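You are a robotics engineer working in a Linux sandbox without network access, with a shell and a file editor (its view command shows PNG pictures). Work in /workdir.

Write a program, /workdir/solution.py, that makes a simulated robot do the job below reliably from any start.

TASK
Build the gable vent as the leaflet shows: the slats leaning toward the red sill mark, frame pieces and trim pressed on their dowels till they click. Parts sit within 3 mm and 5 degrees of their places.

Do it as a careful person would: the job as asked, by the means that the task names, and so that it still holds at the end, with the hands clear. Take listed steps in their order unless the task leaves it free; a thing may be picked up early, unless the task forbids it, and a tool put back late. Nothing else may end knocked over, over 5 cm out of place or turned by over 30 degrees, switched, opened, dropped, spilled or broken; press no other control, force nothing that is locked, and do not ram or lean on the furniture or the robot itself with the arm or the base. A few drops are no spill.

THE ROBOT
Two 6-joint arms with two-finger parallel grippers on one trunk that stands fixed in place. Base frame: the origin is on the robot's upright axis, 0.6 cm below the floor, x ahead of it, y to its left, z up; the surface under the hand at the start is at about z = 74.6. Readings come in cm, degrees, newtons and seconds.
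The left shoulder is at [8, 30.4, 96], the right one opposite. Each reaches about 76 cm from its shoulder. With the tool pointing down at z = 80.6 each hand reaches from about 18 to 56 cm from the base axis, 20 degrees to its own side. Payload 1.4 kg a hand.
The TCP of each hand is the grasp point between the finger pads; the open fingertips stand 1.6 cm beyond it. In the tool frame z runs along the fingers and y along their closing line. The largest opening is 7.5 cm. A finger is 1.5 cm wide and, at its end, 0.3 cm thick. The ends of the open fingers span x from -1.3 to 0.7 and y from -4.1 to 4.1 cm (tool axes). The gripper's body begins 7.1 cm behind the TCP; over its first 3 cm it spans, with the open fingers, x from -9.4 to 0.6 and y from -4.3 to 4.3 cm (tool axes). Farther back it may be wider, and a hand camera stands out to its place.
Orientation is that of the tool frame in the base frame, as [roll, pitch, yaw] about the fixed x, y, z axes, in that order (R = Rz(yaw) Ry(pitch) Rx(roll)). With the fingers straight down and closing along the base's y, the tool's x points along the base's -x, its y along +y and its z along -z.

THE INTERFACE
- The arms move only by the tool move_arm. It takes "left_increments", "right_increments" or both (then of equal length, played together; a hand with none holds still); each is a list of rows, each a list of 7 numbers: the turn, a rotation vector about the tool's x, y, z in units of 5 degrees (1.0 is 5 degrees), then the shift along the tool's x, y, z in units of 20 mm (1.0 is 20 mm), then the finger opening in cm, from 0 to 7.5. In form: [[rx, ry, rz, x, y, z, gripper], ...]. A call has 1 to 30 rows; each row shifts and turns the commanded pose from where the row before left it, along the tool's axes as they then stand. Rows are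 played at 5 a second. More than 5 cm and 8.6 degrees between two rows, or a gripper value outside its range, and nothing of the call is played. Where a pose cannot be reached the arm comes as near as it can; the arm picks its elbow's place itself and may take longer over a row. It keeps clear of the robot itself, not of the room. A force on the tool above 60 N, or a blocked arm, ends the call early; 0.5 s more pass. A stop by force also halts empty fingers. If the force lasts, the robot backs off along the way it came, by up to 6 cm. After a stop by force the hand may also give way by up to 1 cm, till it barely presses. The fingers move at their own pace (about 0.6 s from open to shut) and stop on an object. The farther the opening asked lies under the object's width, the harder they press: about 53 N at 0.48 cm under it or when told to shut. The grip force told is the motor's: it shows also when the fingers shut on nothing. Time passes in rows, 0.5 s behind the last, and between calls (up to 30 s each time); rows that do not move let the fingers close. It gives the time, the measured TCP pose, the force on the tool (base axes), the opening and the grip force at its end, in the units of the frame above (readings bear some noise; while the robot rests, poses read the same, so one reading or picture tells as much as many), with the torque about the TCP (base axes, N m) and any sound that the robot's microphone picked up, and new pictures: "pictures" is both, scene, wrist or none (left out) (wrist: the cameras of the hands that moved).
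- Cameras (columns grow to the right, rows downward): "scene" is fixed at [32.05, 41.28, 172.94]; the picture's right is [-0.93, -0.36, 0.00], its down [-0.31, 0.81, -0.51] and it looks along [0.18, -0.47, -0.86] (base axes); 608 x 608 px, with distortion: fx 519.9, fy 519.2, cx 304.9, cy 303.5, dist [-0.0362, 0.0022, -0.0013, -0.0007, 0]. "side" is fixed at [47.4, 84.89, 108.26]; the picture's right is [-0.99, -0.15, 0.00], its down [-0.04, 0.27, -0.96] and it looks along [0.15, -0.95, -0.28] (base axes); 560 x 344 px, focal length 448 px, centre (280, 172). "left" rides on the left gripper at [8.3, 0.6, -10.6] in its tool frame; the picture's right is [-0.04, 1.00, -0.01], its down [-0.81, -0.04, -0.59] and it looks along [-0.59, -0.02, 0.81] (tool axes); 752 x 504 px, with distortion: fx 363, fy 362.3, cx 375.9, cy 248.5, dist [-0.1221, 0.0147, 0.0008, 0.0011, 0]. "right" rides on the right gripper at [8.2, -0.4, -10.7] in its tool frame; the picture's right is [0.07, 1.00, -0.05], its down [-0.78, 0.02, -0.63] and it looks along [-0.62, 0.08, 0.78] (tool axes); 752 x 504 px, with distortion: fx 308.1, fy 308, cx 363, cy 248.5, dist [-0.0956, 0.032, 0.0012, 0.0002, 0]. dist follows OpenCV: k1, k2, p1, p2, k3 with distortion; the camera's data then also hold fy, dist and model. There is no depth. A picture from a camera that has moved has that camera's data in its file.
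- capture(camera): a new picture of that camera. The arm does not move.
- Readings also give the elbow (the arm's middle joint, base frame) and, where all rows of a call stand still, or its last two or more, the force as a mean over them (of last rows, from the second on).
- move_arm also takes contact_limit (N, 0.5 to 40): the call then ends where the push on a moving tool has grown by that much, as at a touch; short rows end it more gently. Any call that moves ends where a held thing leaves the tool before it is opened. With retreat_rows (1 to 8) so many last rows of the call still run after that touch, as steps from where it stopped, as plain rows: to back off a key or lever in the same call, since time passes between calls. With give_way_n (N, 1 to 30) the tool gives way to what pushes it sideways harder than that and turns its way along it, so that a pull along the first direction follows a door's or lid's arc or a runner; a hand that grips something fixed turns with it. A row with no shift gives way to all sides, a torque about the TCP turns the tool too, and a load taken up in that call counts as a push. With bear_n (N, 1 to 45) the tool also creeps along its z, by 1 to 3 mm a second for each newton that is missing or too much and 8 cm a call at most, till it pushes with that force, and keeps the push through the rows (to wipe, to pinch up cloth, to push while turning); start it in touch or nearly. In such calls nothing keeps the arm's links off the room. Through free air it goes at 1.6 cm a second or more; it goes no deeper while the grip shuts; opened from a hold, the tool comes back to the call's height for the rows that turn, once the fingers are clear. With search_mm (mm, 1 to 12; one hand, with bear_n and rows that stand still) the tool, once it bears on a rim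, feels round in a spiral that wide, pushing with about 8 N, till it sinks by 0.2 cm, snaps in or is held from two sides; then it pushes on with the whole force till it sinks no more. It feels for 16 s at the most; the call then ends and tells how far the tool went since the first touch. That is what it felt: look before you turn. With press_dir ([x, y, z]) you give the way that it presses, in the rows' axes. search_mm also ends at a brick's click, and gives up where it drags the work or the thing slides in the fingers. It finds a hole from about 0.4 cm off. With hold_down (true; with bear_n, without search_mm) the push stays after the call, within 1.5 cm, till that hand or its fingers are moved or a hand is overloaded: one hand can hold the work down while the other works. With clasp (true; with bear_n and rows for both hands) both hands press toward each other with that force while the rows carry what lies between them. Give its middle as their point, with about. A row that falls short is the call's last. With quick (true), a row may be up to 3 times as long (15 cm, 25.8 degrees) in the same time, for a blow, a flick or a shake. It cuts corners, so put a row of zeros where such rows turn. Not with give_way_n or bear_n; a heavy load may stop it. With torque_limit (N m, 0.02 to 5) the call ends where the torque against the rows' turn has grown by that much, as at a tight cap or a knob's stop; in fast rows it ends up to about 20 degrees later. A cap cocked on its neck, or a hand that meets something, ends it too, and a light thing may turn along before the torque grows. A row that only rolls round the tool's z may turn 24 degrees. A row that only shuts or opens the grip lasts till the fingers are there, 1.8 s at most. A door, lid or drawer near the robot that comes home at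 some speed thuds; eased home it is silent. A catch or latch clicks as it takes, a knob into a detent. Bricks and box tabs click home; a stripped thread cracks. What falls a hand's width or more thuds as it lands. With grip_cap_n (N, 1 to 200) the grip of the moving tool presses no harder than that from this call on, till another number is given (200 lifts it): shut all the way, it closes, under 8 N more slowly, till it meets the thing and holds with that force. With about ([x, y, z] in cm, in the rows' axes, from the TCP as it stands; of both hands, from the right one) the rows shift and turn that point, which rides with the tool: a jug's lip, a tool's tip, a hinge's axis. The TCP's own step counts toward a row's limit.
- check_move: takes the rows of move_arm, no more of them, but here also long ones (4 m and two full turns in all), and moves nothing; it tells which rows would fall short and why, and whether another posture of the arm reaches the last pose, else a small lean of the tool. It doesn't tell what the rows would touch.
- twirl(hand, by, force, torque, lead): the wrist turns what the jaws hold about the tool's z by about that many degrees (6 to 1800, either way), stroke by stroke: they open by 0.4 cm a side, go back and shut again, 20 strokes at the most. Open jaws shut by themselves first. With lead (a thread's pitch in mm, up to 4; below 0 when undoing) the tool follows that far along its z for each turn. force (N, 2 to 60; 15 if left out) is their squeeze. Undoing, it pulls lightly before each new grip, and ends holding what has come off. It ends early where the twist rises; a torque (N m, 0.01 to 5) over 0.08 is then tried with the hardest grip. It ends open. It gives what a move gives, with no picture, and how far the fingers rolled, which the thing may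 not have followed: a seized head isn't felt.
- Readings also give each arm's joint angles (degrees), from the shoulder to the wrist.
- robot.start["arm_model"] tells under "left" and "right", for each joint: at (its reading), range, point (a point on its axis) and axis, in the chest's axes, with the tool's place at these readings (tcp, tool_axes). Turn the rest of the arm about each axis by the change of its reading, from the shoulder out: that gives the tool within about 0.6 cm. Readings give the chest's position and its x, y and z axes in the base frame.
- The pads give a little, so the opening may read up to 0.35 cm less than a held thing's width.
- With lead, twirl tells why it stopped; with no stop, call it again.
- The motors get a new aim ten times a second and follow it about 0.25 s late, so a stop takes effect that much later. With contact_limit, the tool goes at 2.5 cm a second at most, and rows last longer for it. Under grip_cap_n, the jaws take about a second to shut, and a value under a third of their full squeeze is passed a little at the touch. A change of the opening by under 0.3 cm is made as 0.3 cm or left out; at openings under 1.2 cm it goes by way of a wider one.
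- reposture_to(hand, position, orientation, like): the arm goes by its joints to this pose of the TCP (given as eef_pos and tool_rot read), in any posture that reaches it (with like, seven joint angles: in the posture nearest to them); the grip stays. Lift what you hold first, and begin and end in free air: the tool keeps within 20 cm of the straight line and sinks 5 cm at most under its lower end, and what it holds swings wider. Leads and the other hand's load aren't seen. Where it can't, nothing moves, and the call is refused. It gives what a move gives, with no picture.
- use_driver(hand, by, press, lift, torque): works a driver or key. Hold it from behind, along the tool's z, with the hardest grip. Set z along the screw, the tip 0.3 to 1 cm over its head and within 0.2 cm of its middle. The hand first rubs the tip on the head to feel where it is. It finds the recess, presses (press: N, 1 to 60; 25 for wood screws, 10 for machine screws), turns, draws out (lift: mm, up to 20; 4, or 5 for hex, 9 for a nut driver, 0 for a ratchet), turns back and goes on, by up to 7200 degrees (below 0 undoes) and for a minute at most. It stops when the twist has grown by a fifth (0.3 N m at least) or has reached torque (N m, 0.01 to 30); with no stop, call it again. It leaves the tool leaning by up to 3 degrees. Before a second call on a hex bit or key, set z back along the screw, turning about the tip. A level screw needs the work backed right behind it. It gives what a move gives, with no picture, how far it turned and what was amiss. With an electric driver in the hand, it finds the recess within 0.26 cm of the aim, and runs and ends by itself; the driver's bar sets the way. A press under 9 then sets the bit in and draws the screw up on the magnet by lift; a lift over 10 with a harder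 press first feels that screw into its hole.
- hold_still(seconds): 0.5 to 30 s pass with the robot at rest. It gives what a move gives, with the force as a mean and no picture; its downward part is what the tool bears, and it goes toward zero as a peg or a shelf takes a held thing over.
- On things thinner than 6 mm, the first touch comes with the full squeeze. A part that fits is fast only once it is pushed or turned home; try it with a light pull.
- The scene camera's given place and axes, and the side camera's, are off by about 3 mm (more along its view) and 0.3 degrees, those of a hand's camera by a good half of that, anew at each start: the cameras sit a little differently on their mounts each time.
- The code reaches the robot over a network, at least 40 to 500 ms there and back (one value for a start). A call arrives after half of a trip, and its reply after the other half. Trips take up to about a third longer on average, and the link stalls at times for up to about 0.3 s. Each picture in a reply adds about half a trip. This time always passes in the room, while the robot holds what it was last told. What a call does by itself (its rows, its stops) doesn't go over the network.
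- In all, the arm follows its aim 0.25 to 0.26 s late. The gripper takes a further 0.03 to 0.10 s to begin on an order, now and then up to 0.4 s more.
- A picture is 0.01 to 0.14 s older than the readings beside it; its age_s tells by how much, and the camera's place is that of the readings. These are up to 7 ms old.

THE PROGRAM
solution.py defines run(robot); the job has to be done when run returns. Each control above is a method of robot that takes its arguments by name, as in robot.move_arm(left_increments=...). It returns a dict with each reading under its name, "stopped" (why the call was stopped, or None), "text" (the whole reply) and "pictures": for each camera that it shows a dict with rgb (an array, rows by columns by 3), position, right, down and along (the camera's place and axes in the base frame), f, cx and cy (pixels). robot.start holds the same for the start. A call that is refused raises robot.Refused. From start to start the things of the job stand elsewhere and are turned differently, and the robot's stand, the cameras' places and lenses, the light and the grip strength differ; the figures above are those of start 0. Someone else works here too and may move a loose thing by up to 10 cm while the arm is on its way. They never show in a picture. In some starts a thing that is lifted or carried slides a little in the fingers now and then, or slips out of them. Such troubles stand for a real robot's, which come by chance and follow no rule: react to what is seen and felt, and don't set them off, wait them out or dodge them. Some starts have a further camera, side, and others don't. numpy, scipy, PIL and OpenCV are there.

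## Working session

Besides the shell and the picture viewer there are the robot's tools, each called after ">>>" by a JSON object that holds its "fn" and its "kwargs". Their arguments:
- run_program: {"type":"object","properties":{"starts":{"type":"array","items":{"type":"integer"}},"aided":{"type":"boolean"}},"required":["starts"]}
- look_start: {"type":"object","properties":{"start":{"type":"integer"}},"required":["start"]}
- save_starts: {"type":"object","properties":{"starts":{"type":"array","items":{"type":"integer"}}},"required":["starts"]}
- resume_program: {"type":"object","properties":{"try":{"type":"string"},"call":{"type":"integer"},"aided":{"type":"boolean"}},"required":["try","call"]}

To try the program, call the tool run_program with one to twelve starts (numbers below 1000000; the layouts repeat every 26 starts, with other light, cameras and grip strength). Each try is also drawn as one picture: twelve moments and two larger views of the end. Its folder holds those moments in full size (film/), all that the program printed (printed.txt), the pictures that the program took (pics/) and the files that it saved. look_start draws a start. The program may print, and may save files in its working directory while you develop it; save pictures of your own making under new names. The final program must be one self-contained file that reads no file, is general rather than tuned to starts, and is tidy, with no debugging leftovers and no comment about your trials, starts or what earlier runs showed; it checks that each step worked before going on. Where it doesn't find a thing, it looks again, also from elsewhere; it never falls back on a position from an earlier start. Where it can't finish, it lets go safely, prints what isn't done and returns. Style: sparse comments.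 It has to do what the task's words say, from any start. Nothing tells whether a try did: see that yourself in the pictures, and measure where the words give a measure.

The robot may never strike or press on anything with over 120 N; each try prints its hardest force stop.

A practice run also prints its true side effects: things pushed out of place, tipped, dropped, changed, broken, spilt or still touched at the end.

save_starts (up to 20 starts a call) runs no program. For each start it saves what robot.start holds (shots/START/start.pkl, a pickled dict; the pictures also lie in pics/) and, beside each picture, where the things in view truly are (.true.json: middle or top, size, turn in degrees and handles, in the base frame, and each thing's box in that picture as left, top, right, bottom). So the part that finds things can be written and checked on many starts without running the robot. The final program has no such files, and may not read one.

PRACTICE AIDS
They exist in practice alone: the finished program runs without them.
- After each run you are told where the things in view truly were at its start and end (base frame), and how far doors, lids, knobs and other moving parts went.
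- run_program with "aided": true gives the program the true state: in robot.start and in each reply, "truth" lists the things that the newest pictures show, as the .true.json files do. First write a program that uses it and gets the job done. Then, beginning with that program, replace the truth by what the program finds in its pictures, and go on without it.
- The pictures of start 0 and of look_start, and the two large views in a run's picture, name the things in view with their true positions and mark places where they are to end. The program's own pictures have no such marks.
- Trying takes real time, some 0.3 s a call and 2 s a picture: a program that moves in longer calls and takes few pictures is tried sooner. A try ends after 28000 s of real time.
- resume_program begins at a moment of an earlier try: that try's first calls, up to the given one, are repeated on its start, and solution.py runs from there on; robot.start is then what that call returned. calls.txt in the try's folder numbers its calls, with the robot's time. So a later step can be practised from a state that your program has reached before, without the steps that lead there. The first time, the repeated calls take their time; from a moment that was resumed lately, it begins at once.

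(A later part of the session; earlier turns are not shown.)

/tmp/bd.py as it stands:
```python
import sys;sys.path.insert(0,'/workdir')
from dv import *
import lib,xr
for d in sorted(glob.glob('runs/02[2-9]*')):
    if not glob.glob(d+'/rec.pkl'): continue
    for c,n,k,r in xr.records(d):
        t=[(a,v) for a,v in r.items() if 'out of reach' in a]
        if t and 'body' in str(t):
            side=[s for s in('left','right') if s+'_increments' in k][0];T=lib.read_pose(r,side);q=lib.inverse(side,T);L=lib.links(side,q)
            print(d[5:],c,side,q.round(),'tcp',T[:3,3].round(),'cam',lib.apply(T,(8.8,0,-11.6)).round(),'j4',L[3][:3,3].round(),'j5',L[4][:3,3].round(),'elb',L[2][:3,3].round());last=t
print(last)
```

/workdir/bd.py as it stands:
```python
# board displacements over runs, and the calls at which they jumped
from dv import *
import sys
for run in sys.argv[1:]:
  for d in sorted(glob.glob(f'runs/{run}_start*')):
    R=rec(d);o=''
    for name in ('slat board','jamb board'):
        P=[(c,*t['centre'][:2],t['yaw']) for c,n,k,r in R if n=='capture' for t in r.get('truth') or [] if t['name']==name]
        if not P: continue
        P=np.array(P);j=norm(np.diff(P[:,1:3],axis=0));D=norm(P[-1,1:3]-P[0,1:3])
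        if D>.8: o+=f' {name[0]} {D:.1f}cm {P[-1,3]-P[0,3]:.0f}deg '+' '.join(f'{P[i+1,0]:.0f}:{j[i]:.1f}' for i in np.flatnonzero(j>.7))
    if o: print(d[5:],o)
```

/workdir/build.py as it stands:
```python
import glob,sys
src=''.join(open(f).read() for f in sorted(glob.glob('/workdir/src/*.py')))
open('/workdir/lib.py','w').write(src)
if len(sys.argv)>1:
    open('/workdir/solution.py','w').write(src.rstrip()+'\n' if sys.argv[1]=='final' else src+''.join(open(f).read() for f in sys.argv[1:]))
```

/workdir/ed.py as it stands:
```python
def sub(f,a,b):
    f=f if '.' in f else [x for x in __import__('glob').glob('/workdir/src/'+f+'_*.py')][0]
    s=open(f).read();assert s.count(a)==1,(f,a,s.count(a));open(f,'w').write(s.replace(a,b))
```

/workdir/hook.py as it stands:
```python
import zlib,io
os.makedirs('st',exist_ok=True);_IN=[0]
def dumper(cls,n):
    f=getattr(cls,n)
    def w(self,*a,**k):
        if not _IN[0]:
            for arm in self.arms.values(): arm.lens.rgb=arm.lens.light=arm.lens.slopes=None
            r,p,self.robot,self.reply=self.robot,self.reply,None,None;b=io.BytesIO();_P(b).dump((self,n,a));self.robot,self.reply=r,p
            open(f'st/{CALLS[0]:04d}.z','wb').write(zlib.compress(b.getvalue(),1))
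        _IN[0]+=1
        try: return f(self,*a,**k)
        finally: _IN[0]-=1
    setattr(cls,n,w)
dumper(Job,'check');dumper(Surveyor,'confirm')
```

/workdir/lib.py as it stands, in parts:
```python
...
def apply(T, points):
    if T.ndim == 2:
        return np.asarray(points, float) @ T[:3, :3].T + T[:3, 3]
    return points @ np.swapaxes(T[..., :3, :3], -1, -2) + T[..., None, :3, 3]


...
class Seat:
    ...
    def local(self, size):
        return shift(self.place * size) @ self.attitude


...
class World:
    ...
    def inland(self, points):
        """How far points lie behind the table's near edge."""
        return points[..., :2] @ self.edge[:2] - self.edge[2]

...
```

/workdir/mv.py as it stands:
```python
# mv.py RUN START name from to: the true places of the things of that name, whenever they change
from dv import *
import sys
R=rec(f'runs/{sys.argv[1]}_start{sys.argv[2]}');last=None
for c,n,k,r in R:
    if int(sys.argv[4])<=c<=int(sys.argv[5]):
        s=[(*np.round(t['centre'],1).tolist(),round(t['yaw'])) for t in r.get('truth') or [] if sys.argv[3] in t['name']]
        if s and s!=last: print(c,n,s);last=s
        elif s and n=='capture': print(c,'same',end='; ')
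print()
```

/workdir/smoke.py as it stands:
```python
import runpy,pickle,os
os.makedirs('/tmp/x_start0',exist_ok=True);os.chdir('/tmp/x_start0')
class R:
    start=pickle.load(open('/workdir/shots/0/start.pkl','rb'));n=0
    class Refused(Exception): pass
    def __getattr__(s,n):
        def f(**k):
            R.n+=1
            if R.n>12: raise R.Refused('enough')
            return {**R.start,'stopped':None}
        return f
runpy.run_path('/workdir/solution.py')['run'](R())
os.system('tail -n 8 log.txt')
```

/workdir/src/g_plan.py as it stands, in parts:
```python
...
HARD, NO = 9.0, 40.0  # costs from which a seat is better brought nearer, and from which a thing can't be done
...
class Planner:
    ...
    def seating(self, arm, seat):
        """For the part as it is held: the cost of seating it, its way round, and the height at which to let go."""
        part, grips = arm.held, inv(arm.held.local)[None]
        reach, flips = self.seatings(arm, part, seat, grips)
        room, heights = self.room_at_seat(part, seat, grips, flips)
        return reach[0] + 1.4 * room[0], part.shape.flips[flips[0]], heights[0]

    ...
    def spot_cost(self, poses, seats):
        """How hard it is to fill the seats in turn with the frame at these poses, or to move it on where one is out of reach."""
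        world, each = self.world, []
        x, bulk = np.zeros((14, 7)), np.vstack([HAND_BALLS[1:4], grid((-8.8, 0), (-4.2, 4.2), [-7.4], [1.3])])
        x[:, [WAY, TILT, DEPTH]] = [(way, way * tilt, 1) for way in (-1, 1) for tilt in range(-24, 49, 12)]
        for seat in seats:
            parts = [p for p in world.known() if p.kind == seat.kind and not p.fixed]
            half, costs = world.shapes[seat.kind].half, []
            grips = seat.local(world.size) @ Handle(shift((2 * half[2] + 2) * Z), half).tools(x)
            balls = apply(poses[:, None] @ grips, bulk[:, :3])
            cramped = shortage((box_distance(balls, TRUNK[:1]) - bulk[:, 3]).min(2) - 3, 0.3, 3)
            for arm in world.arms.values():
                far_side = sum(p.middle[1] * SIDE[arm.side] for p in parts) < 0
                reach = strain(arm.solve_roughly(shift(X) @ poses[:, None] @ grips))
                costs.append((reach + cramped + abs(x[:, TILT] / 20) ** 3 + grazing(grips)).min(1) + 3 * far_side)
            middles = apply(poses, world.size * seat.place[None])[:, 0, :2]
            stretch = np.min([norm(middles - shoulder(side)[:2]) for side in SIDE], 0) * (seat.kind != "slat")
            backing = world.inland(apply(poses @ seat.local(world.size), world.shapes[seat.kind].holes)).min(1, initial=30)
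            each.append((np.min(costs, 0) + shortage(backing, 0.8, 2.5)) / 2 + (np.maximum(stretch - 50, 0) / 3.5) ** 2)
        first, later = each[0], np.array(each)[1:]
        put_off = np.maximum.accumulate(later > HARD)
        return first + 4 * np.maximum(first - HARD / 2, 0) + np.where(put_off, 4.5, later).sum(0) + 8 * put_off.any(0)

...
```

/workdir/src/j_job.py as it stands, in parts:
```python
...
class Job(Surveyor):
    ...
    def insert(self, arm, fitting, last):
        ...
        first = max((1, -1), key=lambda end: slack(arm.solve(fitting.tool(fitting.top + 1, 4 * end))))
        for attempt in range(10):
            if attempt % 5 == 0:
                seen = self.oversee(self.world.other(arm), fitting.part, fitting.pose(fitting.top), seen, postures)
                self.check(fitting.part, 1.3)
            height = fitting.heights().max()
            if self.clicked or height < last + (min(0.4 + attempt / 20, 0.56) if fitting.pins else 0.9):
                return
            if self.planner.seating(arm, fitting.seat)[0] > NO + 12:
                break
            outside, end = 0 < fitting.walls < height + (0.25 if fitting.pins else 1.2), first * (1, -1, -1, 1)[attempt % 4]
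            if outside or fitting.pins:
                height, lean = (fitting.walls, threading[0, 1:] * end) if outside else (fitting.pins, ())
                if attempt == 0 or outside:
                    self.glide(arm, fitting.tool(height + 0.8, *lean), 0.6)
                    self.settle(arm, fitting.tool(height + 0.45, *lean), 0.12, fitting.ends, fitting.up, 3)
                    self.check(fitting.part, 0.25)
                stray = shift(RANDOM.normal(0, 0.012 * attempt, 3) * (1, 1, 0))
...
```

```bash
cd /workdir && sleep 300; tail -n +19 /tmp/fw.txt; cat > /tmp/e.py <<'EOF'
from ed import sub
sub('g', """            backing = world.inland(apply(poses @ seat.local(world.size), world.shapes[seat.kind].holes)).min(1, initial=30)
""", """            holes = world.inland(apply(poses @ seat.local(world.size), world.shapes[seat.kind].holes))
            backing = np.c_[holes, 2 * (world.inland(poses[:, :3, 3]) - 4)].min(1)
""")
sub('j', """            if self.planner.seating(arm, fitting.seat)[0] > NO + 12:
""", """            if self.planner.seating(arm, fitting.seat)[0] > NO + 12 or self.world.inland(self.world.frame.middle) < 4:
""")
EOF
python3 - < /tmp/e.py; awk '$1>=377 && $1<=400' runs/041_start186/log.txt | grep -av " settle\| check " | cut -c1-170;  awk '$1>=368 && $1<=400' runs/041_start240/log.txt | grep -av " settle\| check " | cut -c1-170
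```

```text
15 (62,-9,179) |0 r5 (44,-10,179) room 3.1/2.4 7/2 3/2 26/2 3/3 3/3 3/4 3/5 3/8 6/17 8/3 4/3 25/2 4/5
16 (51,-12,-111) |0 r5 (43,-11,-103) room 4.0/3.4 3/3 10/2 61/3 2/2 3/2 3/2 3/3 3/3 6/6 4/4 11/3 59/3 4/3
17 (61,-3,-97) |0 r7 (43,-5,-97) room 0.2/1.2 3/4 7/2 27/4 2/2 3/3 3/3 3/3 3/3 6/6 4/5 8/3 25/4 4/3
18 (53,3,-98) |0 l5 (41,2,-68) room 3.2/1.3 2/4 2/2 4/59 2/2 3/3 3/2 3/3 3/3 6/6 3/5 4/4 5/58 3/3
19 (50,-4,-107) |0 l5 (40,-3,-115) room 3.6/2.0 2/2 3/2 58/3 2/2 2/3 2/3 3/3 3/3 6/6 4/3 5/3 57/4 3/3
20 (57,-10,-106) |0 r5 (41,-10,-106) room 2.0/1.4 3/3 8/2 60/4 2/2 3/2 3/2 3/3 3/3 6/6 4/4 9/3 58/4 4/3
21 (57,0,-90) |0 l6 (43,1,-67) room 2.5/1.3 2/4 2/3 5/62 2/2 3/3 3/2 3/3 3/3 6/6 3/5 4/4 5/61 4/3
22 (54,-1,-91) |0 r5 (42,-2,-113) room 2.3/1.4 3/3 4/2 63/5 2/2 3/3 2/3 3/3 3/3 6/6 4/4 5/3 62/6 3/3
23 (56,-9,-89) |0 r5 (42,-8,-96) room 2.5/2.4 3/3 10/2 30/3 2/2 3/3 3/2 3/3 3/3 6/6 4/4 11/3 29/3 4/3
24 (65,-13,-112) |0 r9 (43,-8,0) room 1.7/1.2 3/2 10/2 2/3 20/2 11/3 17/3 23/3 99/3 99/6 4/3 11/3 3/4 22/3
25 (52,-3,-99) |0 l5 (42,-6,-99) room 1.4/1.1 3/4 7/2 58/5 2/2 3/2 3/3 3/3 3/3 6/6 4/5 8/3 56/4 3/3
377  see l fr56/129 ri73/104 SL82/30 
377  see r le65/243 fr49/102 SL61/53 [-0.    0.2  -0.    0.05  0.    0.02]
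377 truth ([39.6, -8.8, 78.4], -8.0, 35) ([40.8, -0.8, 76.1], 172.0, 0)
377 CHECKPOINT slat 4
377 fill >slat 4
377  fetch >slat 4
377   close_on slat@[ 34 -28  78] G(r c11.3 [ 0.3  0.2 37.1  3.   1.   0.   0. ])
382    see r sl64/106 ri37/55 fr55/42 SL62/64 
382    see s fr56/55 SL0/0 [ 0.1   0.17  0.08  0.   -0.13  0.01]
385   lift R G(r c11.3 [ 0.3  0.2 37.1  3.   1.   0.   0. ])
386    came_along R
386  get_ready R >slat 4
389   see r fr61/54 SL73/30 
389   see s fr50/44 SL0/0 [-0.58  0.07  0.37  0.04 -0.45  0.1 ]
389   seating 6.1 rel 0.0
389  mount R >slat 4
395   see l fr48/92 SL35/30 
395   see r le67/243 ra59/107 fr52/91 ra40/37 SL74/33 [ 3.87  0.32 -0.18  0.02  0.09  0.26]
395   offs [0.06 0.46 8.41] [0.08 0.43 9.23]
395   seating 52.1 rel 0.0
395   back_out R 
395    felt [0.06 0.46 8.41] [0.08 0.43 9.23]
396   MISHAP the slat 4 doesn't go in
396 survey 
400  see s bo77/115 fr61/37 
370  see r  
371  take_stock 
371   see s bo68/136 lo84/107 fr69/100 
371   see l lo73/137 lo89/136 fr66/93 
371   see l bo75/129 fr66/85 
371   see l bo80/145 lo88/113 
371   see l lo88/126 lo92/128 
371   see r fr67/74 
371   see r bo67/126 fr66/91 
371   see r bo70/141 
371   see r  
371 bring_frame 
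371  frame_grasp  -> G(l c2.1 [-1.   0.7 -1.2  2.9  1.3  0.   0. ])  27.5s
371  close_on frame@[46  1 75] G(l c2.1 [-1.   0.7 -1.2  2.9  1.3  0.   0. ])
375   see l bo65/133 lo85/113 le84/191 ri79/118 FR78/113 
375   see s bo69/136 lo80/107 FR66/92 [ 0.   -0.11 -0.09  0.02 -0.    0.02]
385  see l bo64/161 lo86/119 le78/197 ri56/107 FR47/113 
385  see s bo68/136 lo83/107 ri20/77 FR35/97 [ 0.    0.    4.19 -0.01  0.59  0.01]
385  MISHAP the frame isn't where it should be
385 survey 
388  see s bo68/136 lo84/107 fr13/100 ri20/78 
391  see l le58/206 ri50/155 fr41/150 ra8/104 
394  see l le61/169 ri40/156 fr16/144 ra31/77 bo69/127 
398  see r fr38/251 le48/217 ri58/162 ra20/97 bo45/42 
```

```bash
cd /workdir; python3 build.py dev.py hook.py && python3 smoke.py | tail -2 && timeout 200 python3 fw.py 6 | cut -c1-300
```

```text
 12 PRINT Not done: left jamb, right jamb, head rail, sill rail, slat 5, slat 4, slat 3, slat 2, slat 1, left trim, right trim, head trim, sill trim
 12 END 1s 2cpu MB 150
 6 (53,1,95) |0 l5 (39,-0,87) room 3.5/2.5 |5 l2 (31,-1,87) room 2.5/2.3 |7 r2 (31,1,95) room 2.8/2.8 |8 l2 (33,-2,110) room 2.8/2.1 |10 r3 (39,-2,95) room 2.3/2.4 4/2 2/4 2/2 5/8 6/6 4/5 6/6 8/15 12/78 3/3 3/4 3/2 8/7
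```

>>> {"fn": "run_program", "kwargs": {"starts": [266,292,261,263,268,270,271,274,276,277], "aided": true}}

```text
start 266: the program ran to its end; ended at 3401 s after 1414 calls; force stops 0; side effects: none; picture: runs/044_start266/film.png
truly, at the start (base frame, cm): screened back frame middle [53.4, 0.6, 75.9], turned 95.0 degrees; cedar slat middle [35.4, -26.5, 78.3], turned 97.0 degrees; cedar slat middle [39.1, -26.0, 78.3], turned 97.0 degrees; cedar slat middle [42.9, -25.5, 78.3], turned 97.0 degrees; cedar slat middle [46.6, -25.1, 78.3], turned 97.0 degrees; cedar slat middle [50.4, -24.6, 78.3], turned 97.0 degrees; left jamb middle [42.7, 18.1, 78.7], turned -93.0 degrees; right jamb middle [43.2, 23.5, 78.7], turned -85.0 degrees; frame rail middle [54.6, -25.4, 78.7], turned -81.0 degrees; frame rail middle [58.2, -23.2, 78.7], turned 104.0 degrees; long trim middle [42.5, 40.4, 76.5], turned 94.0 degrees; long trim middle [42.3, 32.0, 76.5], turned -87.0 degrees; short trim middle [51.8, -41.5, 76.5], turned -20.0 degrees; short trim middle [66.8, -34.9, 76.4], turned -7.0 degrees; jamb board middle [43.8, 29.7, 77.2], turned -86.0 degrees; slat board middle [49.6, -29.5, 77.2], turned -83.0 degrees
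truly, at the end (base frame, cm): screened back frame middle [39.0, -0.6, 75.9], turned 90.0 degrees; cedar slat middle [30.4, -0.5, 78.4], turned 90.0 degrees; cedar slat middle [34.7, -0.5, 78.4], turned 90.0 degrees; cedar slat middle [43.3, -0.6, 78.4], turned 90.0 degrees; cedar slat middle [47.5, -0.6, 78.4], turned 90.0 degrees; cedar slat middle [39.0, -0.6, 78.4], turned 90.0 degrees; left jamb middle [39.0, -9.2, 79.0], turned 90.0 degrees; right jamb middle [39.0, 8.0, 79.0], turned 90.0 degrees; frame rail middle [26.6, -0.6, 79.0], turned -90.0 degrees; frame rail middle [51.4, -0.6, 79.0], turned -90.0 degrees; long trim middle [39.0, -9.5, 81.7], turned -90.0 degrees; long trim middle [39.0, 8.3, 81.7], turned -90.0 degrees; short trim middle [26.6, -0.6, 81.7], turned 90.0 degrees; short trim middle [51.4, -0.6, 81.7], turned 90.0 degrees; jamb board middle [43.8, 29.7, 77.2], turned -86.0 degrees

start 292: the program ran to its end; ended at 2837 s after 1126 calls; force stops 0; side effects: none; picture: runs/044_start292/film.png
truly, at the start (base frame, cm): screened back frame middle [53.4, 0.6, 75.9], turned 95.0 degrees; cedar slat middle [35.4, -26.5, 78.3], turned 97.0 degrees; cedar slat middle [39.1, -26.0, 78.3], turned 97.0 degrees; cedar slat middle [42.9, -25.5, 78.3], turned 97.0 degrees; cedar slat middle [46.6, -25.1, 78.3], turned 97.0 degrees; cedar slat middle [50.4, -24.6, 78.3], turned 97.0 degrees; left jamb middle [42.7, 18.1, 78.7], turned -93.0 degrees; right jamb middle [43.2, 23.5, 78.7], turned -85.0 degrees; frame rail middle [54.6, -25.4, 78.7], turned -81.0 degrees; frame rail middle [58.2, -23.2, 78.7], turned 104.0 degrees; long trim middle [42.5, 40.4, 76.5], turned 94.0 degrees; long trim middle [42.3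, 32.0, 76.5], turned -87.0 degrees; short trim middle [51.8, -41.5, 76.5], turned -20.0 degrees; short trim middle [66.8, -34.9, 76.4], turned -7.0 degrees; jamb board middle [43.8, 29.7, 77.2], turned -86.0 degrees; slat board middle [49.6, -29.5, 77.2], turned -83.0 degrees
truly, at the end (base frame, cm): screened back frame middle [33.8, -1.9, 75.9], turned 111.0 degrees; cedar slat middle [33.8, -1.8, 78.4], turned 111.0 degrees; cedar slat middle [37.8, -0.3, 78.4], turned 111.0 degrees; cedar slat middle [41.7, 1.3, 78.4], turned 111.0 degrees; cedar slat middle [29.8, -3.4, 78.4], turned 111.0 degrees; cedar slat middle [25.8, -5.0, 78.4], turned 111.0 degrees; left jamb middle [36.9, -9.9, 79.0], turned 111.0 degrees; right jamb middle [30.8, 6.1, 79.0], turned 111.0 degrees; frame rail middle [22.2, -6.3, 79.0], turned -69.0 degrees; frame rail middle [45.4, 2.6, 79.0], turned -69.0 degrees; long trim middle [42.5, 40.4, 76.5], turned 94.0 degrees; long trim middle [37.0, -10.1, 81.7], turned 111.0 degrees; short trim middle [51.7, -41.5, 76.5], turned -20.0 degrees; short trim middle [66.7, -34.9, 76.4], turned -7.0 degrees; jamb board middle [43.8, 29.7, 77.2], turned -86.0 degrees

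start 261: the program ran to its end; ended at 1598 s after 795 calls; force stops 0; side effects: none; picture: runs/044_start261/film.png
truly, at the start (base frame, cm): screened back frame middle [56.8, 0.7, 75.0], turned -88.0 degrees; cedar slat middle [38.3, -25.8, 77.4], turned 82.0 degrees; cedar slat middle [41.7, -27.2, 77.4], turned 82.0 degrees; cedar slat middle [45.3, -27.7, 77.4], turned 82.0 degrees; cedar slat middle [48.9, -28.3, 77.4], turned 82.0 degrees; cedar slat middle [51.2, -28.5, 77.4], turned 82.0 degrees; left jamb middle [43.3, 27.5, 77.7], turned 96.0 degrees; right jamb middle [41.7, 19.3, 77.7], turned 107.0 degrees; frame rail middle [57.5, -30.7, 77.7], turned 93.0 degrees; frame rail middle [67.0, -26.5, 75.8], turned 37.0 degrees; long trim middle [48.8, 42.8, 75.6], turned -74.0 degrees; long trim middle [45.0, 34.5, 75.6], turned 99.0 degrees; short trim middle [40.4, -42.6, 75.6], turned -157.0 degrees; short trim middle [67.8, -38.3, 75.2], turned 73.0 degrees; jamb board middle [46.6, 32.3, 76.3], turned -73.0 degrees; slat board middle [50.5, -33.2, 76.3], turned -98.0 degrees
truly, at the end (base frame, cm): screened back frame middle [41.2, -2.5, 75.0], turned -6.0 degrees; cedar slat middle [42.1, 5.7, 77.4], turned -6.0 degrees; cedar slat middle [41.6, 1.6, 77.4], turned -6.0 degrees; cedar slat middle [41.2, -2.5, 77.4], turned -6.0 degrees; cedar slat middle [40.9, -6.6, 77.4], turned 174.0 degrees; cedar slat middle [40.4, -10.7, 77.4], turned 174.0 degrees; left jamb middle [33.0, -1.6, 78.0], turned -6.0 degrees; right jamb middle [49.4, -3.3, 78.0], turned -6.0 degrees; frame rail middle [42.5, 9.4, 78.0], turned 174.0 degrees; frame rail middle [40.0, -14.4, 78.0], turned 174.0 degrees; long trim middle [49.7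, -3.4, 80.7], turned 174.0 degrees; long trim middle [32.8, -1.6, 80.7], turned -6.0 degrees; short trim middle [42.5, 9.4, 80.7], turned 174.0 degrees; short trim middle [40.0, -14.4, 80.7], turned 174.0 degrees; jamb board middle [46.6, 32.3, 76.3], turned -73.0 degrees; slat board middle [49.8, -32.9, 76.3], turned -99.0 degrees

start 263: the program ran to its end; ended at 1547 s after 785 calls; force stops 0; side effects: none; picture: runs/044_start263/film.png
truly, at the start (base frame, cm): screened back frame middle [52.2, -11.6, 75.1], turned -169.0 degrees; cedar slat middle [32.8, -38.2, 77.3], turned 96.0 degrees; cedar slat middle [36.3, -37.8, 77.3], turned 96.0 degrees; cedar slat middle [39.8, -37.5, 77.3], turned 96.0 degrees; cedar slat middle [43.3, -37.1, 77.3], turned 96.0 degrees; cedar slat middle [46.7, -36.7, 77.3], turned 96.0 degrees; left jamb middle [29.5, 11.0, 75.9], turned -96.0 degrees; right jamb middle [48.2, 13.9, 75.9], turned -110.0 degrees; frame rail middle [50.6, -37.2, 77.6], turned 103.0 degrees; frame rail middle [54.8, -37.6, 77.6], turned -75.0 degrees; long trim middle [50.8, 32.5, 75.6], turned 82.0 degrees; long trim middle [46.4, 25.3, 75.6], turned 81.0 degrees; short trim middle [36.3, -53.6, 75.6], turned 113.0 degrees; short trim middle [53.9, -50.4, 75.6], turned -173.0 degrees; jamb board middle [45.7, 23.3, 76.3], turned -95.0 degrees; slat board middle [45.9, -41.3, 76.3], turned -84.0 degrees
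truly, at the end (base frame, cm): screened back frame middle [42.4, -9.7, 75.1], turned -29.0 degrees; cedar slat middle [46.3, -2.7, 77.3], turned 151.0 degrees; cedar slat middle [44.3, -6.2, 77.3], turned 151.0 degrees; cedar slat middle [42.4, -9.7, 77.3], turned 151.0 degrees; cedar slat middle [40.5, -13.1, 77.3], turned 151.0 degrees; cedar slat middle [38.6, -16.6, 77.3], turned -29.0 degrees; left jamb middle [35.4, -5.8, 77.9], turned -29.0 degrees; right jamb middle [49.4, -13.5, 77.9], turned -29.0 degrees; frame rail middle [36.8, -19.8, 77.9], turned 151.0 degrees; frame rail middle [48.0, 0.5, 77.9], turned -29.0 degrees; long trim middle [49.6, -13.6, 80.5], turned -29.0 degrees; long trim middle [35.2, -5.7, 80.5], turned 151.0 degrees; short trim middle [48.0, 0.5, 80.5], turned -29.0 degrees; short trim middle [36.8, -19.8, 80.5], turned 151.0 degrees; slat board middle [45.9, -41.3, 76.3], turned -84.0 degrees

start 268: the program ran to its end; ended at 1491 s after 808 calls; force stops 0; side effects: none; picture: runs/044_start268/film.png
truly, at the start (base frame, cm): screened back frame middle [58.8, -9.8, 75.8], turned -97.0 degrees; cedar slat middle [28.3, -33.1, 78.2], turned 90.0 degrees; cedar slat middle [32.1, -33.1, 78.2], turned 90.0 degrees; cedar slat middle [35.9, -33.2, 78.2], turned 90.0 degrees; cedar slat middle [39.6, -33.2, 78.2], turned 90.0 degrees; cedar slat middle [43.4, -33.2, 78.2], turned 90.0 degrees; left jamb middle [48.7, 15.3, 78.6], turned -82.0 degrees; right jamb middle [48.4, 23.0, 78.6], turned -85.0 degrees; frame rail middle [59.3, -33.4, 77.7], turned 90.0 degrees; frame rail middle [51.2, -32.6, 76.6], turned 59.0 degrees; long trim middle [48.6, 36.0, 76.4], turned 93.0 degrees; long trim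 middle [48.2, 29.4, 76.4], turned -86.0 degrees; short trim middle [35.2, -51.2, 76.4], turned 29.0 degrees; short trim middle [46.3, -48.3, 76.4], turned -96.0 degrees; jamb board middle [49.7, 25.3, 77.2], turned -87.0 degrees; slat board middle [42.0, -38.0, 77.2], turned -90.0 degrees
truly, at the end (base frame, cm): screened back frame middle [43.9, -8.8, 75.8], turned -97.0 degrees; cedar slat middle [52.4, -9.8, 78.3], turned -97.0 degrees; cedar slat middle [48.1, -9.4, 78.3], turned -97.0 degrees; cedar slat middle [43.9, -8.8, 78.3], turned -97.0 degrees; cedar slat middle [39.7, -8.3, 78.3], turned -97.0 degrees; cedar slat middle [35.4, -7.8, 78.3], turned 83.0 degrees; left jamb middle [44.9, -0.3, 78.9], turned -97.0 degrees; right jamb middle [42.8, -17.3, 78.9], turned -97.0 degrees; frame rail middle [56.2, -10.3, 78.9], turned -97.0 degrees; frame rail middle [31.6, -7.3, 78.9], turned 83.0 degrees; long trim middle [44.9, 0.0, 81.6], turned 83.0 degrees; long trim middle [42.8, -17.5, 81.6], turned -97.0 degrees; short trim middle [56.2, -10.3, 81.6], turned -97.0 degrees; short trim middle [31.6, -7.3, 81.6], turned 83.0 degrees; slat board middle [41.9, -38.0, 77.2], turned -90.0 degrees

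start 270: the program ran to its end; ended at 1991 s after 1058 calls; force stops 0; side effects: none; picture: runs/044_start270/film.png
truly, at the start (base frame, cm): screened back frame middle [57.0, 8.3, 74.3], turned -81.0 degrees; cedar slat middle [34.8, -24.4, 76.7], turned 102.0 degrees; cedar slat middle [38.5, -23.6, 76.7], turned 102.0 degrees; cedar slat middle [42.1, -22.8, 76.7], turned 102.0 degrees; cedar slat middle [45.7, -22.0, 76.7], turned 102.0 degrees; cedar slat middle [49.4, -21.2, 76.7], turned 102.0 degrees; left jamb middle [45.1, 31.2, 77.0], turned 99.0 degrees; right jamb middle [44.3, 22.5, 77.0], turned 105.0 degrees; frame rail middle [53.0, -19.7, 77.0], turned 92.0 degrees; frame rail middle [64.7, -13.1, 74.8], turned 132.0 degrees; long trim middle [48.2, 47.2, 74.8], turned -69.0 degrees; long trim middle [44.2, 37.2, 74.8], turned 101.0 degrees; short trim middle [44.0, -39.9, 74.8], turned -128.0 degrees; short trim middle [59.2, -37.3, 74.8], turned 85.0 degrees; slat board middle [49.0, -26.1, 75.6], turned -78.0 degrees; jamb board middle [45.0, 35.0, 75.6], turned -81.0 degrees
truly, at the end (base frame, cm): screened back frame middle [40.9, 3.7, 74.3], turned -66.0 degrees; cedar slat middle [48.5, 7.2, 76.7], turned -66.0 degrees; cedar slat middle [44.7, 5.5, 76.7], turned -66.0 degrees; cedar slat middle [40.9, 3.8, 76.7], turned 114.0 degrees; cedar slat middle [37.0, 2.0, 76.7], turned 114.0 degrees; cedar slat middle [33.3, 0.2, 76.7], turned 114.0 degrees; left jamb middle [37.4, 11.3, 77.3], turned -66.0 degrees; right jamb middle [44.4, -4.0, 77.3], turned -66.0 degrees; frame rail middle [52.0, 8.7, 77.3], turned 115.0 degrees; frame rail middle [29.7, -1.4, 77.3], turned -66.0 degrees; long trim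 middle [44.5, -4.3, 80.1], turned -66.0 degrees; long trim middle [37.3, 11.6, 80.1], turned 115.0 degrees; short trim middle [52.0, 8.7, 80.1], turned -66.0 degrees; short trim middle [29.7, -1.4, 80.1], turned -66.0 degrees; jamb board middle [45.0, 35.0, 75.6], turned -81.0 degrees

start 271: the program ran to its end; ended at 1399 s after 836 calls; force stops 0; side effects: none; picture: runs/044_start271/film.png
truly, at the start (base frame, cm): screened back frame middle [62.5, -3.8, 75.5], turned -68.0 degrees; cedar slat middle [35.6, -30.3, 77.7], turned 81.0 degrees; cedar slat middle [39.0, -30.9, 77.7], turned 81.0 degrees; cedar slat middle [42.5, -31.5, 77.7], turned 81.0 degrees; cedar slat middle [46.0, -32.0, 77.7], turned 80.0 degrees; cedar slat middle [48.5, -33.5, 77.7], turned 73.0 degrees; left jamb middle [49.2, 26.1, 78.1], turned -82.0 degrees; right jamb middle [50.5, 18.8, 78.1], turned 92.0 degrees; frame rail middle [52.1, -34.0, 78.1], turned 80.0 degrees; frame rail middle [63.8, -21.6, 75.3], turned 14.0 degrees; long trim middle [51.9, 43.0, 76.0], turned 110.0 degrees; long trim middle [47.4, 32.7, 76.0], turned 98.0 degrees; short trim middle [36.2, -45.8, 76.0], turned -104.0 degrees; short trim middle [58.0, -50.4, 76.0], turned 142.0 degrees; slat board middle [47.5, -36.8, 76.7], turned -99.0 degrees; jamb board middle [48.0, 29.7, 76.7], turned -77.0 degrees
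truly, at the end (base frame, cm): screened back frame middle [41.6, -3.9, 75.5], turned -20.0 degrees; cedar slat middle [44.4, 3.6, 77.8], turned -20.0 degrees; cedar slat middle [43.0, -0.2, 77.8], turned -20.0 degrees; cedar slat middle [41.7, -4.0, 77.8], turned -20.0 degrees; cedar slat middle [40.3, -7.8, 77.8], turned -20.0 degrees; cedar slat middle [39.0, -11.5, 77.8], turned 160.0 degrees; left jamb middle [34.1, -1.2, 78.4], turned -20.0 degrees; right jamb middle [49.2, -6.6, 78.4], turned -20.0 degrees; frame rail middle [45.6, 7.0, 78.4], turned 160.0 degrees; frame rail middle [37.7, -14.9, 78.4], turned 161.0 degrees; long trim middle [49.4, -6.7, 80.9], turned -20.0 degrees; long trim middle [33.8, -1.1, 80.9], turned -20.0 degrees; short trim middle [45.6, 7.0, 80.9], turned -19.0 degrees; short trim middle [37.7, -14.9, 80.9], turned 161.0 degrees; slat board middle [47.5, -36.8, 76.7], turned -99.0 degrees; jamb board middle [48.0, 29.7, 76.7], turned -77.0 degrees

start 274: the program ran to its end; ended at 1466 s after 821 calls; force stops 0; side effects: none; picture: runs/044_start274/film.png
truly, at the start (base frame, cm): screened back frame middle [60.4, -1.7, 75.9], turned -77.0 degrees; cedar slat middle [37.1, -25.0, 78.2], turned 79.0 degrees; cedar slat middle [40.6, -25.7, 78.2], turned 79.0 degrees; cedar slat middle [44.0, -26.4, 78.2], turned 79.0 degrees; cedar slat middle [47.5, -27.1, 78.2], turned 79.0 degrees; cedar slat middle [50.7, -29.0, 78.2], turned 79.0 degrees; left jamb middle [45.6, 24.5, 78.5], turned -76.0 degrees; right jamb middle [47.5, 18.4, 78.5], turned 102.0 degrees; frame rail middle [55.9, -31.2, 78.5], turned 81.0 degrees; frame rail middle [63.3, -22.8, 76.6], turned -18.0 degrees; long trim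 middle [44.6, 37.1, 76.4], turned 98.0 degrees; long trim middle [46.1, 31.1, 76.4], turned 100.0 degrees; short trim middle [39.5, -40.1, 76.4], turned 134.0 degrees; short trim middle [60.7, -43.7, 76.4], turned 140.0 degrees; slat board middle [48.8, -31.9, 77.2], turned -101.0 degrees; jamb board middle [46.5, 27.1, 77.2], turned -82.0 degrees
truly, at the end (base frame, cm): screened back frame middle [42.9, -3.5, 75.9], turned -105.0 degrees; cedar slat middle [50.8, -5.5, 78.2], turned 75.0 degrees; cedar slat middle [46.9, -4.5, 78.2], turned 75.0 degrees; cedar slat middle [43.0, -3.5, 78.2], turned 75.0 degrees; cedar slat middle [39.1, -2.6, 78.2], turned 75.0 degrees; cedar slat middle [35.2, -1.5, 78.2], turned -105.0 degrees; left jamb middle [45.0, 4.3, 78.8], turned -105.0 degrees; right jamb middle [40.9, -11.3, 78.8], turned -104.0 degrees; frame rail middle [54.3, -6.5, 78.8], turned 75.0 degrees; frame rail middle [31.6, -0.6, 78.8], turned -105.0 degrees; long trim middle [45.1, 4.5, 81.4], turned 75.0 degrees; long trim middle [40.8, -11.6, 81.4], turned 76.0 degrees; short trim middle [54.3, -6.5, 81.4], turned -105.0 degrees; short trim middle [31.6, -0.6, 81.4], turned -105.0 degrees; jamb board middle [46.5, 27.1, 77.2], turned -82.0 degrees; slat board middle [48.7, -31.9, 77.2], turned -101.0 degrees

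start 276: the program ran to its end; ended at 1625 s after 877 calls; force stops 0; side effects: none; picture: runs/044_start276/film.png
truly, at the start (base frame, cm): screened back frame middle [51.4, -11.8, 74.4], turned -110.0 degrees; cedar slat middle [28.1, -33.5, 76.8], turned 78.0 degrees; cedar slat middle [31.8, -34.3, 76.8], turned 78.0 degrees; cedar slat middle [34.7, -37.6, 76.8], turned 80.0 degrees; cedar slat middle [39.0, -35.9, 76.8], turned 78.0 degrees; cedar slat middle [42.7, -36.7, 76.8], turned 78.0 degrees; left jamb middle [43.8, 17.1, 77.2], turned 89.0 degrees; right jamb middle [46.4, 11.2, 77.2], turned -91.0 degrees; frame rail middle [47.1, -39.6, 77.2], turned 66.0 degrees; frame rail middle [66.2, -38.2, 74.3], turned -87.0 degrees; long trim middle [46.3, 32.5, 75.0], turned 80.0 degrees; long trim middle [45.2, 24.2, 75.0], turned -99.0 degrees; short trim middle [31.0, -49.6, 75.0], turned 1.0 degrees; short trim middle [54.2, -54.5, 74.9], turned -38.0 degrees; jamb board middle [44.9, 22.0, 75.8], turned -100.0 degrees; slat board middle [40.3, -41.0, 75.8], turned -102.0 degrees
truly, at the end (base frame, cm): screened back frame middle [43.9, -10.9, 74.4], turned -102.0 degrees; cedar slat middle [35.7, -9.0, 76.9], turned 78.0 degrees; cedar slat middle [39.8, -10.0, 76.9], turned -102.0 degrees; cedar slat middle [43.9, -10.8, 76.9], turned -102.0 degrees; cedar slat middle [48.1, -11.7, 76.9], turned 78.0 degrees; cedar slat middle [52.2, -12.6, 76.9], turned 78.0 degrees; left jamb middle [45.7, -2.6, 77.5], turned -103.0 degrees; right jamb middle [42.1, -19.1, 77.5], turned -103.0 degrees; frame rail middle [55.9, -13.5, 77.5], turned -102.0 degrees; frame rail middle [31.9, -8.2, 77.5], turned -102.0 degrees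; long trim middle [42.0, -19.4, 80.2], turned 77.0 degrees; long trim middle [45.8, -2.3, 80.2], turned -103.0 degrees; short trim middle [55.9, -13.5, 80.2], turned -103.0 degrees; short trim middle [31.9, -8.2, 80.2], turned 78.0 degrees; slat board middle [40.3, -41.0, 75.8], turned -102.0 degrees; jamb board middle [44.9, 22.0, 75.8], turned -100.0 degrees

start 277: the program ran to its end; ended at 1405 s after 819 calls; force stops 0; side effects: none; picture: runs/044_start277/film.png
truly, at the start (base frame, cm): screened back frame middle [61.1, -3.0, 74.1], turned -97.0 degrees; cedar slat middle [39.6, -28.0, 76.4], turned 84.0 degrees; cedar slat middle [43.3, -25.8, 76.4], turned 85.0 degrees; cedar slat middle [46.9, -26.1, 76.4], turned 85.0 degrees; cedar slat middle [50.4, -26.5, 76.4], turned 85.0 degrees; cedar slat middle [53.9, -26.8, 76.4], turned 85.0 degrees; left jamb middle [49.2, 23.9, 76.7], turned 96.0 degrees; right jamb middle [47.8, 16.5, 76.7], turned 101.0 degrees; frame rail middle [57.2, -28.3, 76.7], turned 80.0 degrees; frame rail middle [63.3, -21.6, 74.8], turned -89.0 degrees; long trim middle [49.9, 34.9, 74.6], turned 99.0 degrees; long trim middle [48.6, 28.6, 74.6], turned 96.0 degrees; short trim middle [44.8, -44.5, 74.4], turned 130.0 degrees; short trim middle [62.6, -44.2, 74.6], turned -84.0 degrees; jamb board middle [49.4, 25.3, 75.3], turned -84.0 degrees; slat board middle [52.2, -31.1, 75.3], turned -95.0 degrees
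truly, at the end (base frame, cm): screened back frame middle [43.5, -4.1, 74.1], turned -94.0 degrees; cedar slat middle [51.6, -4.7, 76.4], turned 86.0 degrees; cedar slat middle [47.5, -4.3, 76.4], turned 86.0 degrees; cedar slat middle [43.5, -4.1, 76.4], turned -94.0 degrees; cedar slat middle [39.5, -3.8, 76.4], turned -94.0 degrees; cedar slat middle [35.5, -3.5, 76.4], turned -94.0 degrees; left jamb middle [44.1, 3.9, 77.0], turned -94.0 degrees; right jamb middle [42.9, -12.2, 77.0], turned -94.0 degrees; frame rail middle [55.2, -4.9, 77.0], turned 86.0 degrees; frame rail middle [31.8, -3.3, 77.0], turned 86.0 degrees; long trim middle [42.9, -12.4, 79.6], turned 86.0 degrees; long trim middle [44.1, 4.2, 79.6], turned 86.0 degrees; short trim middle [31.8, -3.3, 79.6], turned -94.0 degrees; short trim middle [55.2, -4.9, 79.6], turned 86.0 degrees
```

```bash
cd /workdir && python3 bd.py 044; ./lb 044 | cut -c1-420
```

```text
== 044_start261 40:su<r9(41,-2,-6)<l3..p! 109:rija<l9T<r13..p! 183:hera<r8...p! 243:sira<r21<l11...p! 325:sl5<r3.. 366:sl4<r3T.. 410:sl3<r3.. 449:sl2<r5.... 500:sl1<r7.. 541:letr<l4.!. 583:ritr<l11.!. 622:hetr<r9..!. 675:sitr
  675 no grasp on a short trim |(41,-3,-6)
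  701 no grasp on a short trim |(41,-3,-6)<r33<l12..p! BUILT END795
== 044_start263 40:su<r5(42,-10,-29)<l11<r7..p! 155:rija<l17<r13...p! 242:hera<r4...p! 295:sira<r3...p! 352:sl5<r3.. 392:sl4<r3.. 437:sl3<r3.. 481:sl2<r3.. 525:sl1<r6.. 564:letr<l5..p! 610:ritr<l24<r11..p! 686:hetr<r5..p! 735:sitr<r6..p! BUILT END785
== 044_start266 40:su<r5(47,0,95)<r17..p! 107:rija<r17
  113 out of the right arm's reach |(47,0,95)<l20<r12.!. 205:hera<r4...p! 260:sira<l2(31,-2,94)<r6...pp
  374 no way to press the rail |(31,-2,94)pp
  414 no way to press the rail |<l1
  436 the frame isn't where it should be |<l1
  457 the frame isn't where it should be |T<l1<l1
  491 the frame isn't where it should be |T(33,-1,91)
  513 the rail isn't where it should be |f(33,-1,91)<l4...p! 593:sl5<r5... 643:sl4<r7.. 682:sl3<r11.. 722:sl2<l2<l2(33,-2,111)<r16<l11.. 866:sl1<r22<l16... 938:letr<l5..p! 993:ritr<r2
  1026 the frame isn't where it should be |<r2M<r2<r2(39,-0,90)<l4..p! 1140:hetr<r5..p! 1191:sitr<r19<l13..ppppM(39,-1,90)<l20<r11..p! BUILT END1414
== 044_start268 40:su<r5(44,-9,-97)<l4..p! 105:rija<l12..p! 163:hera<r9...p! 241:sira<r16<l10...p! 315:sl5<r3.. 354:sl4<r3... 411:sl3<r3.. 455:sl2<r3.. 501:sl1<r6... 554:letr<l6..p! 608:ritr<l15...p! 673:hetr<r5..p! 727:sitr<r4
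  738 the short trim slipped out of the fingers |f(44,-9,-97)<r4..p! BUILT END808
== 044_start270 40:su<l5(41,3,-66)<l5..p! 111:rija<l3..p! 171:hera<l26<r22
  210 the left arm was stopped: row 1 (row 1: the arm can't take that pose from this posture; short by 0.0 cm and 3.0 degrees) |(41,3,-66)<l17...p! 289:sira<l18
  293 the rail is the other way up |(41,3,-66)<l19
  314 the rail isn't where it should be |(41,3,-66)<l19
  335 the rail isn't where it should be |(41,3,-66)<l19
  356 the rail isn't where it should be |(41,3,-66)<l20
  377 the rail isn't where it should be |(41,3,-66)<l20
  399 the rail isn't where it should be |(41,3,-66)<l20
  420 the rail isn't where it should be |(41,3,-66)<l20<r6...p! 513:sl5<r3.. 554:sl4<r3.. 599:sl3<r3.. 639:sl2<r3.. 682:sl1<r6..M(41,3,-66) 744:letr<l4...p! 812:ritr<l8.....p! 892:hetr<r16<l9....p! 983:sitr<r7...p! BUILT END1058
== 044_start271 40:su<r5(42,-4,-20)<l4..p! 101:rija<l17<r9..p! 171:hera<r5
  184 the rail slipped out of the fingers |f(42,-4,-20)<r17<l12...p! 282:sira<r20<l10....p! 373:sl5<r3.. 412:sl4<r3.. 457:sl3<r3... 511:sl2<r4.. 557:sl1<r6.. 597:letr<l4..p! 647:ritr<l24<r12.!. 706:hetr<r5..p! 758:sitr<r6
  763 things have moved near the short trim |(42,-4,-20)<r6..p! BUILT END836
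== 044_start274 40:su<r5(43,-3,-105)<l3..p! 100:rija<l17
  111 the right jamb slipped out of the fingers |f(43,-3,-105)<l18<r9...p! 207:hera<r7...p! 269:sira<r16<l7...p! 346:sl5<r3.. 387:sl4<r3
  397 the slat slipped out of the fingers |f(43,-3,-105)<r3... 470:sl3<r3.. 514:sl2<r3.. 556:sl1<r7.. 597:letr<l5..p! 649:ritr<l8..p! 708:hetr<r8...p! 770:sitr<r7..p! BUILT END821
== 044_start276 40:su<r4(43,-11,-103)<r16<l8..p! 128:rija<r7..p! 178:hera<r3....p! 257:sira
  257 no grasp on a rail |f(43,-11,-103)<r27TT<l9...p! 370:sl5<r3... 421:sl4<r3.. 464:sl3<r3.. 510:sl2<r3.. 553:sl1<r6.. 597:letr<l6...p! 653:ritr<l14..p! 705:hetr<r4......p! 821:sitr<r6..p! BUILT END877
== 044_start277 40:su<r6(44,-4,-94)<l18<r10.!. 111:rija<l17<r8..p! 189:hera<r9...p! 250:sira<r24<l8...p! 337:sl5<r3.. 378:sl4<r3.. 420:sl3<r3.. 461:sl2<r3.. 510:sl1<r7.. 557:letr<l5
  568 the long trim slipped out of the fingers |f(43,-4,-94)<l6..p! 633:ritr<l10..!. 682:hetr<r8...p! 765:sitr<r4..p! BUILT END819
== 044_start292 40:su<r5(40,-0,89)<r10..p! 108:rija<r18<l7..p! 178:hera<r4...p! 238:sira<r17...p! 304:sl5<r8.. 344:sl4<l1(36,0,90)<r9.. 431:sl3<l1(33,0,92)<l10.t. 517:sl2<l2<l2<l2(34,-2,111)<l13.. 632:sl1<r20<l16.. 694:letr<l4..p! 746:ritr<r2
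  779 the frame isn't where it should be |<r2
  801 the frame isn't where it should be |<r2
  822 the frame isn't where it should be |<r2
  844 the frame isn't where it should be |<r2
  865 the frame isn't where it should be |<r2
  887 the frame isn't where it should be |<r2
  908 the frame isn't where it should be |<r2
  929 the frame isn't where it should be |f<r2M<r2M<r2M<r2M<r2M<r2M<r2M<r2M
  1125 PRINT Stopping: the frame isn't where it should be |
  1126 PRINT Not done: right trim, head trim, sill trim | END1126
```

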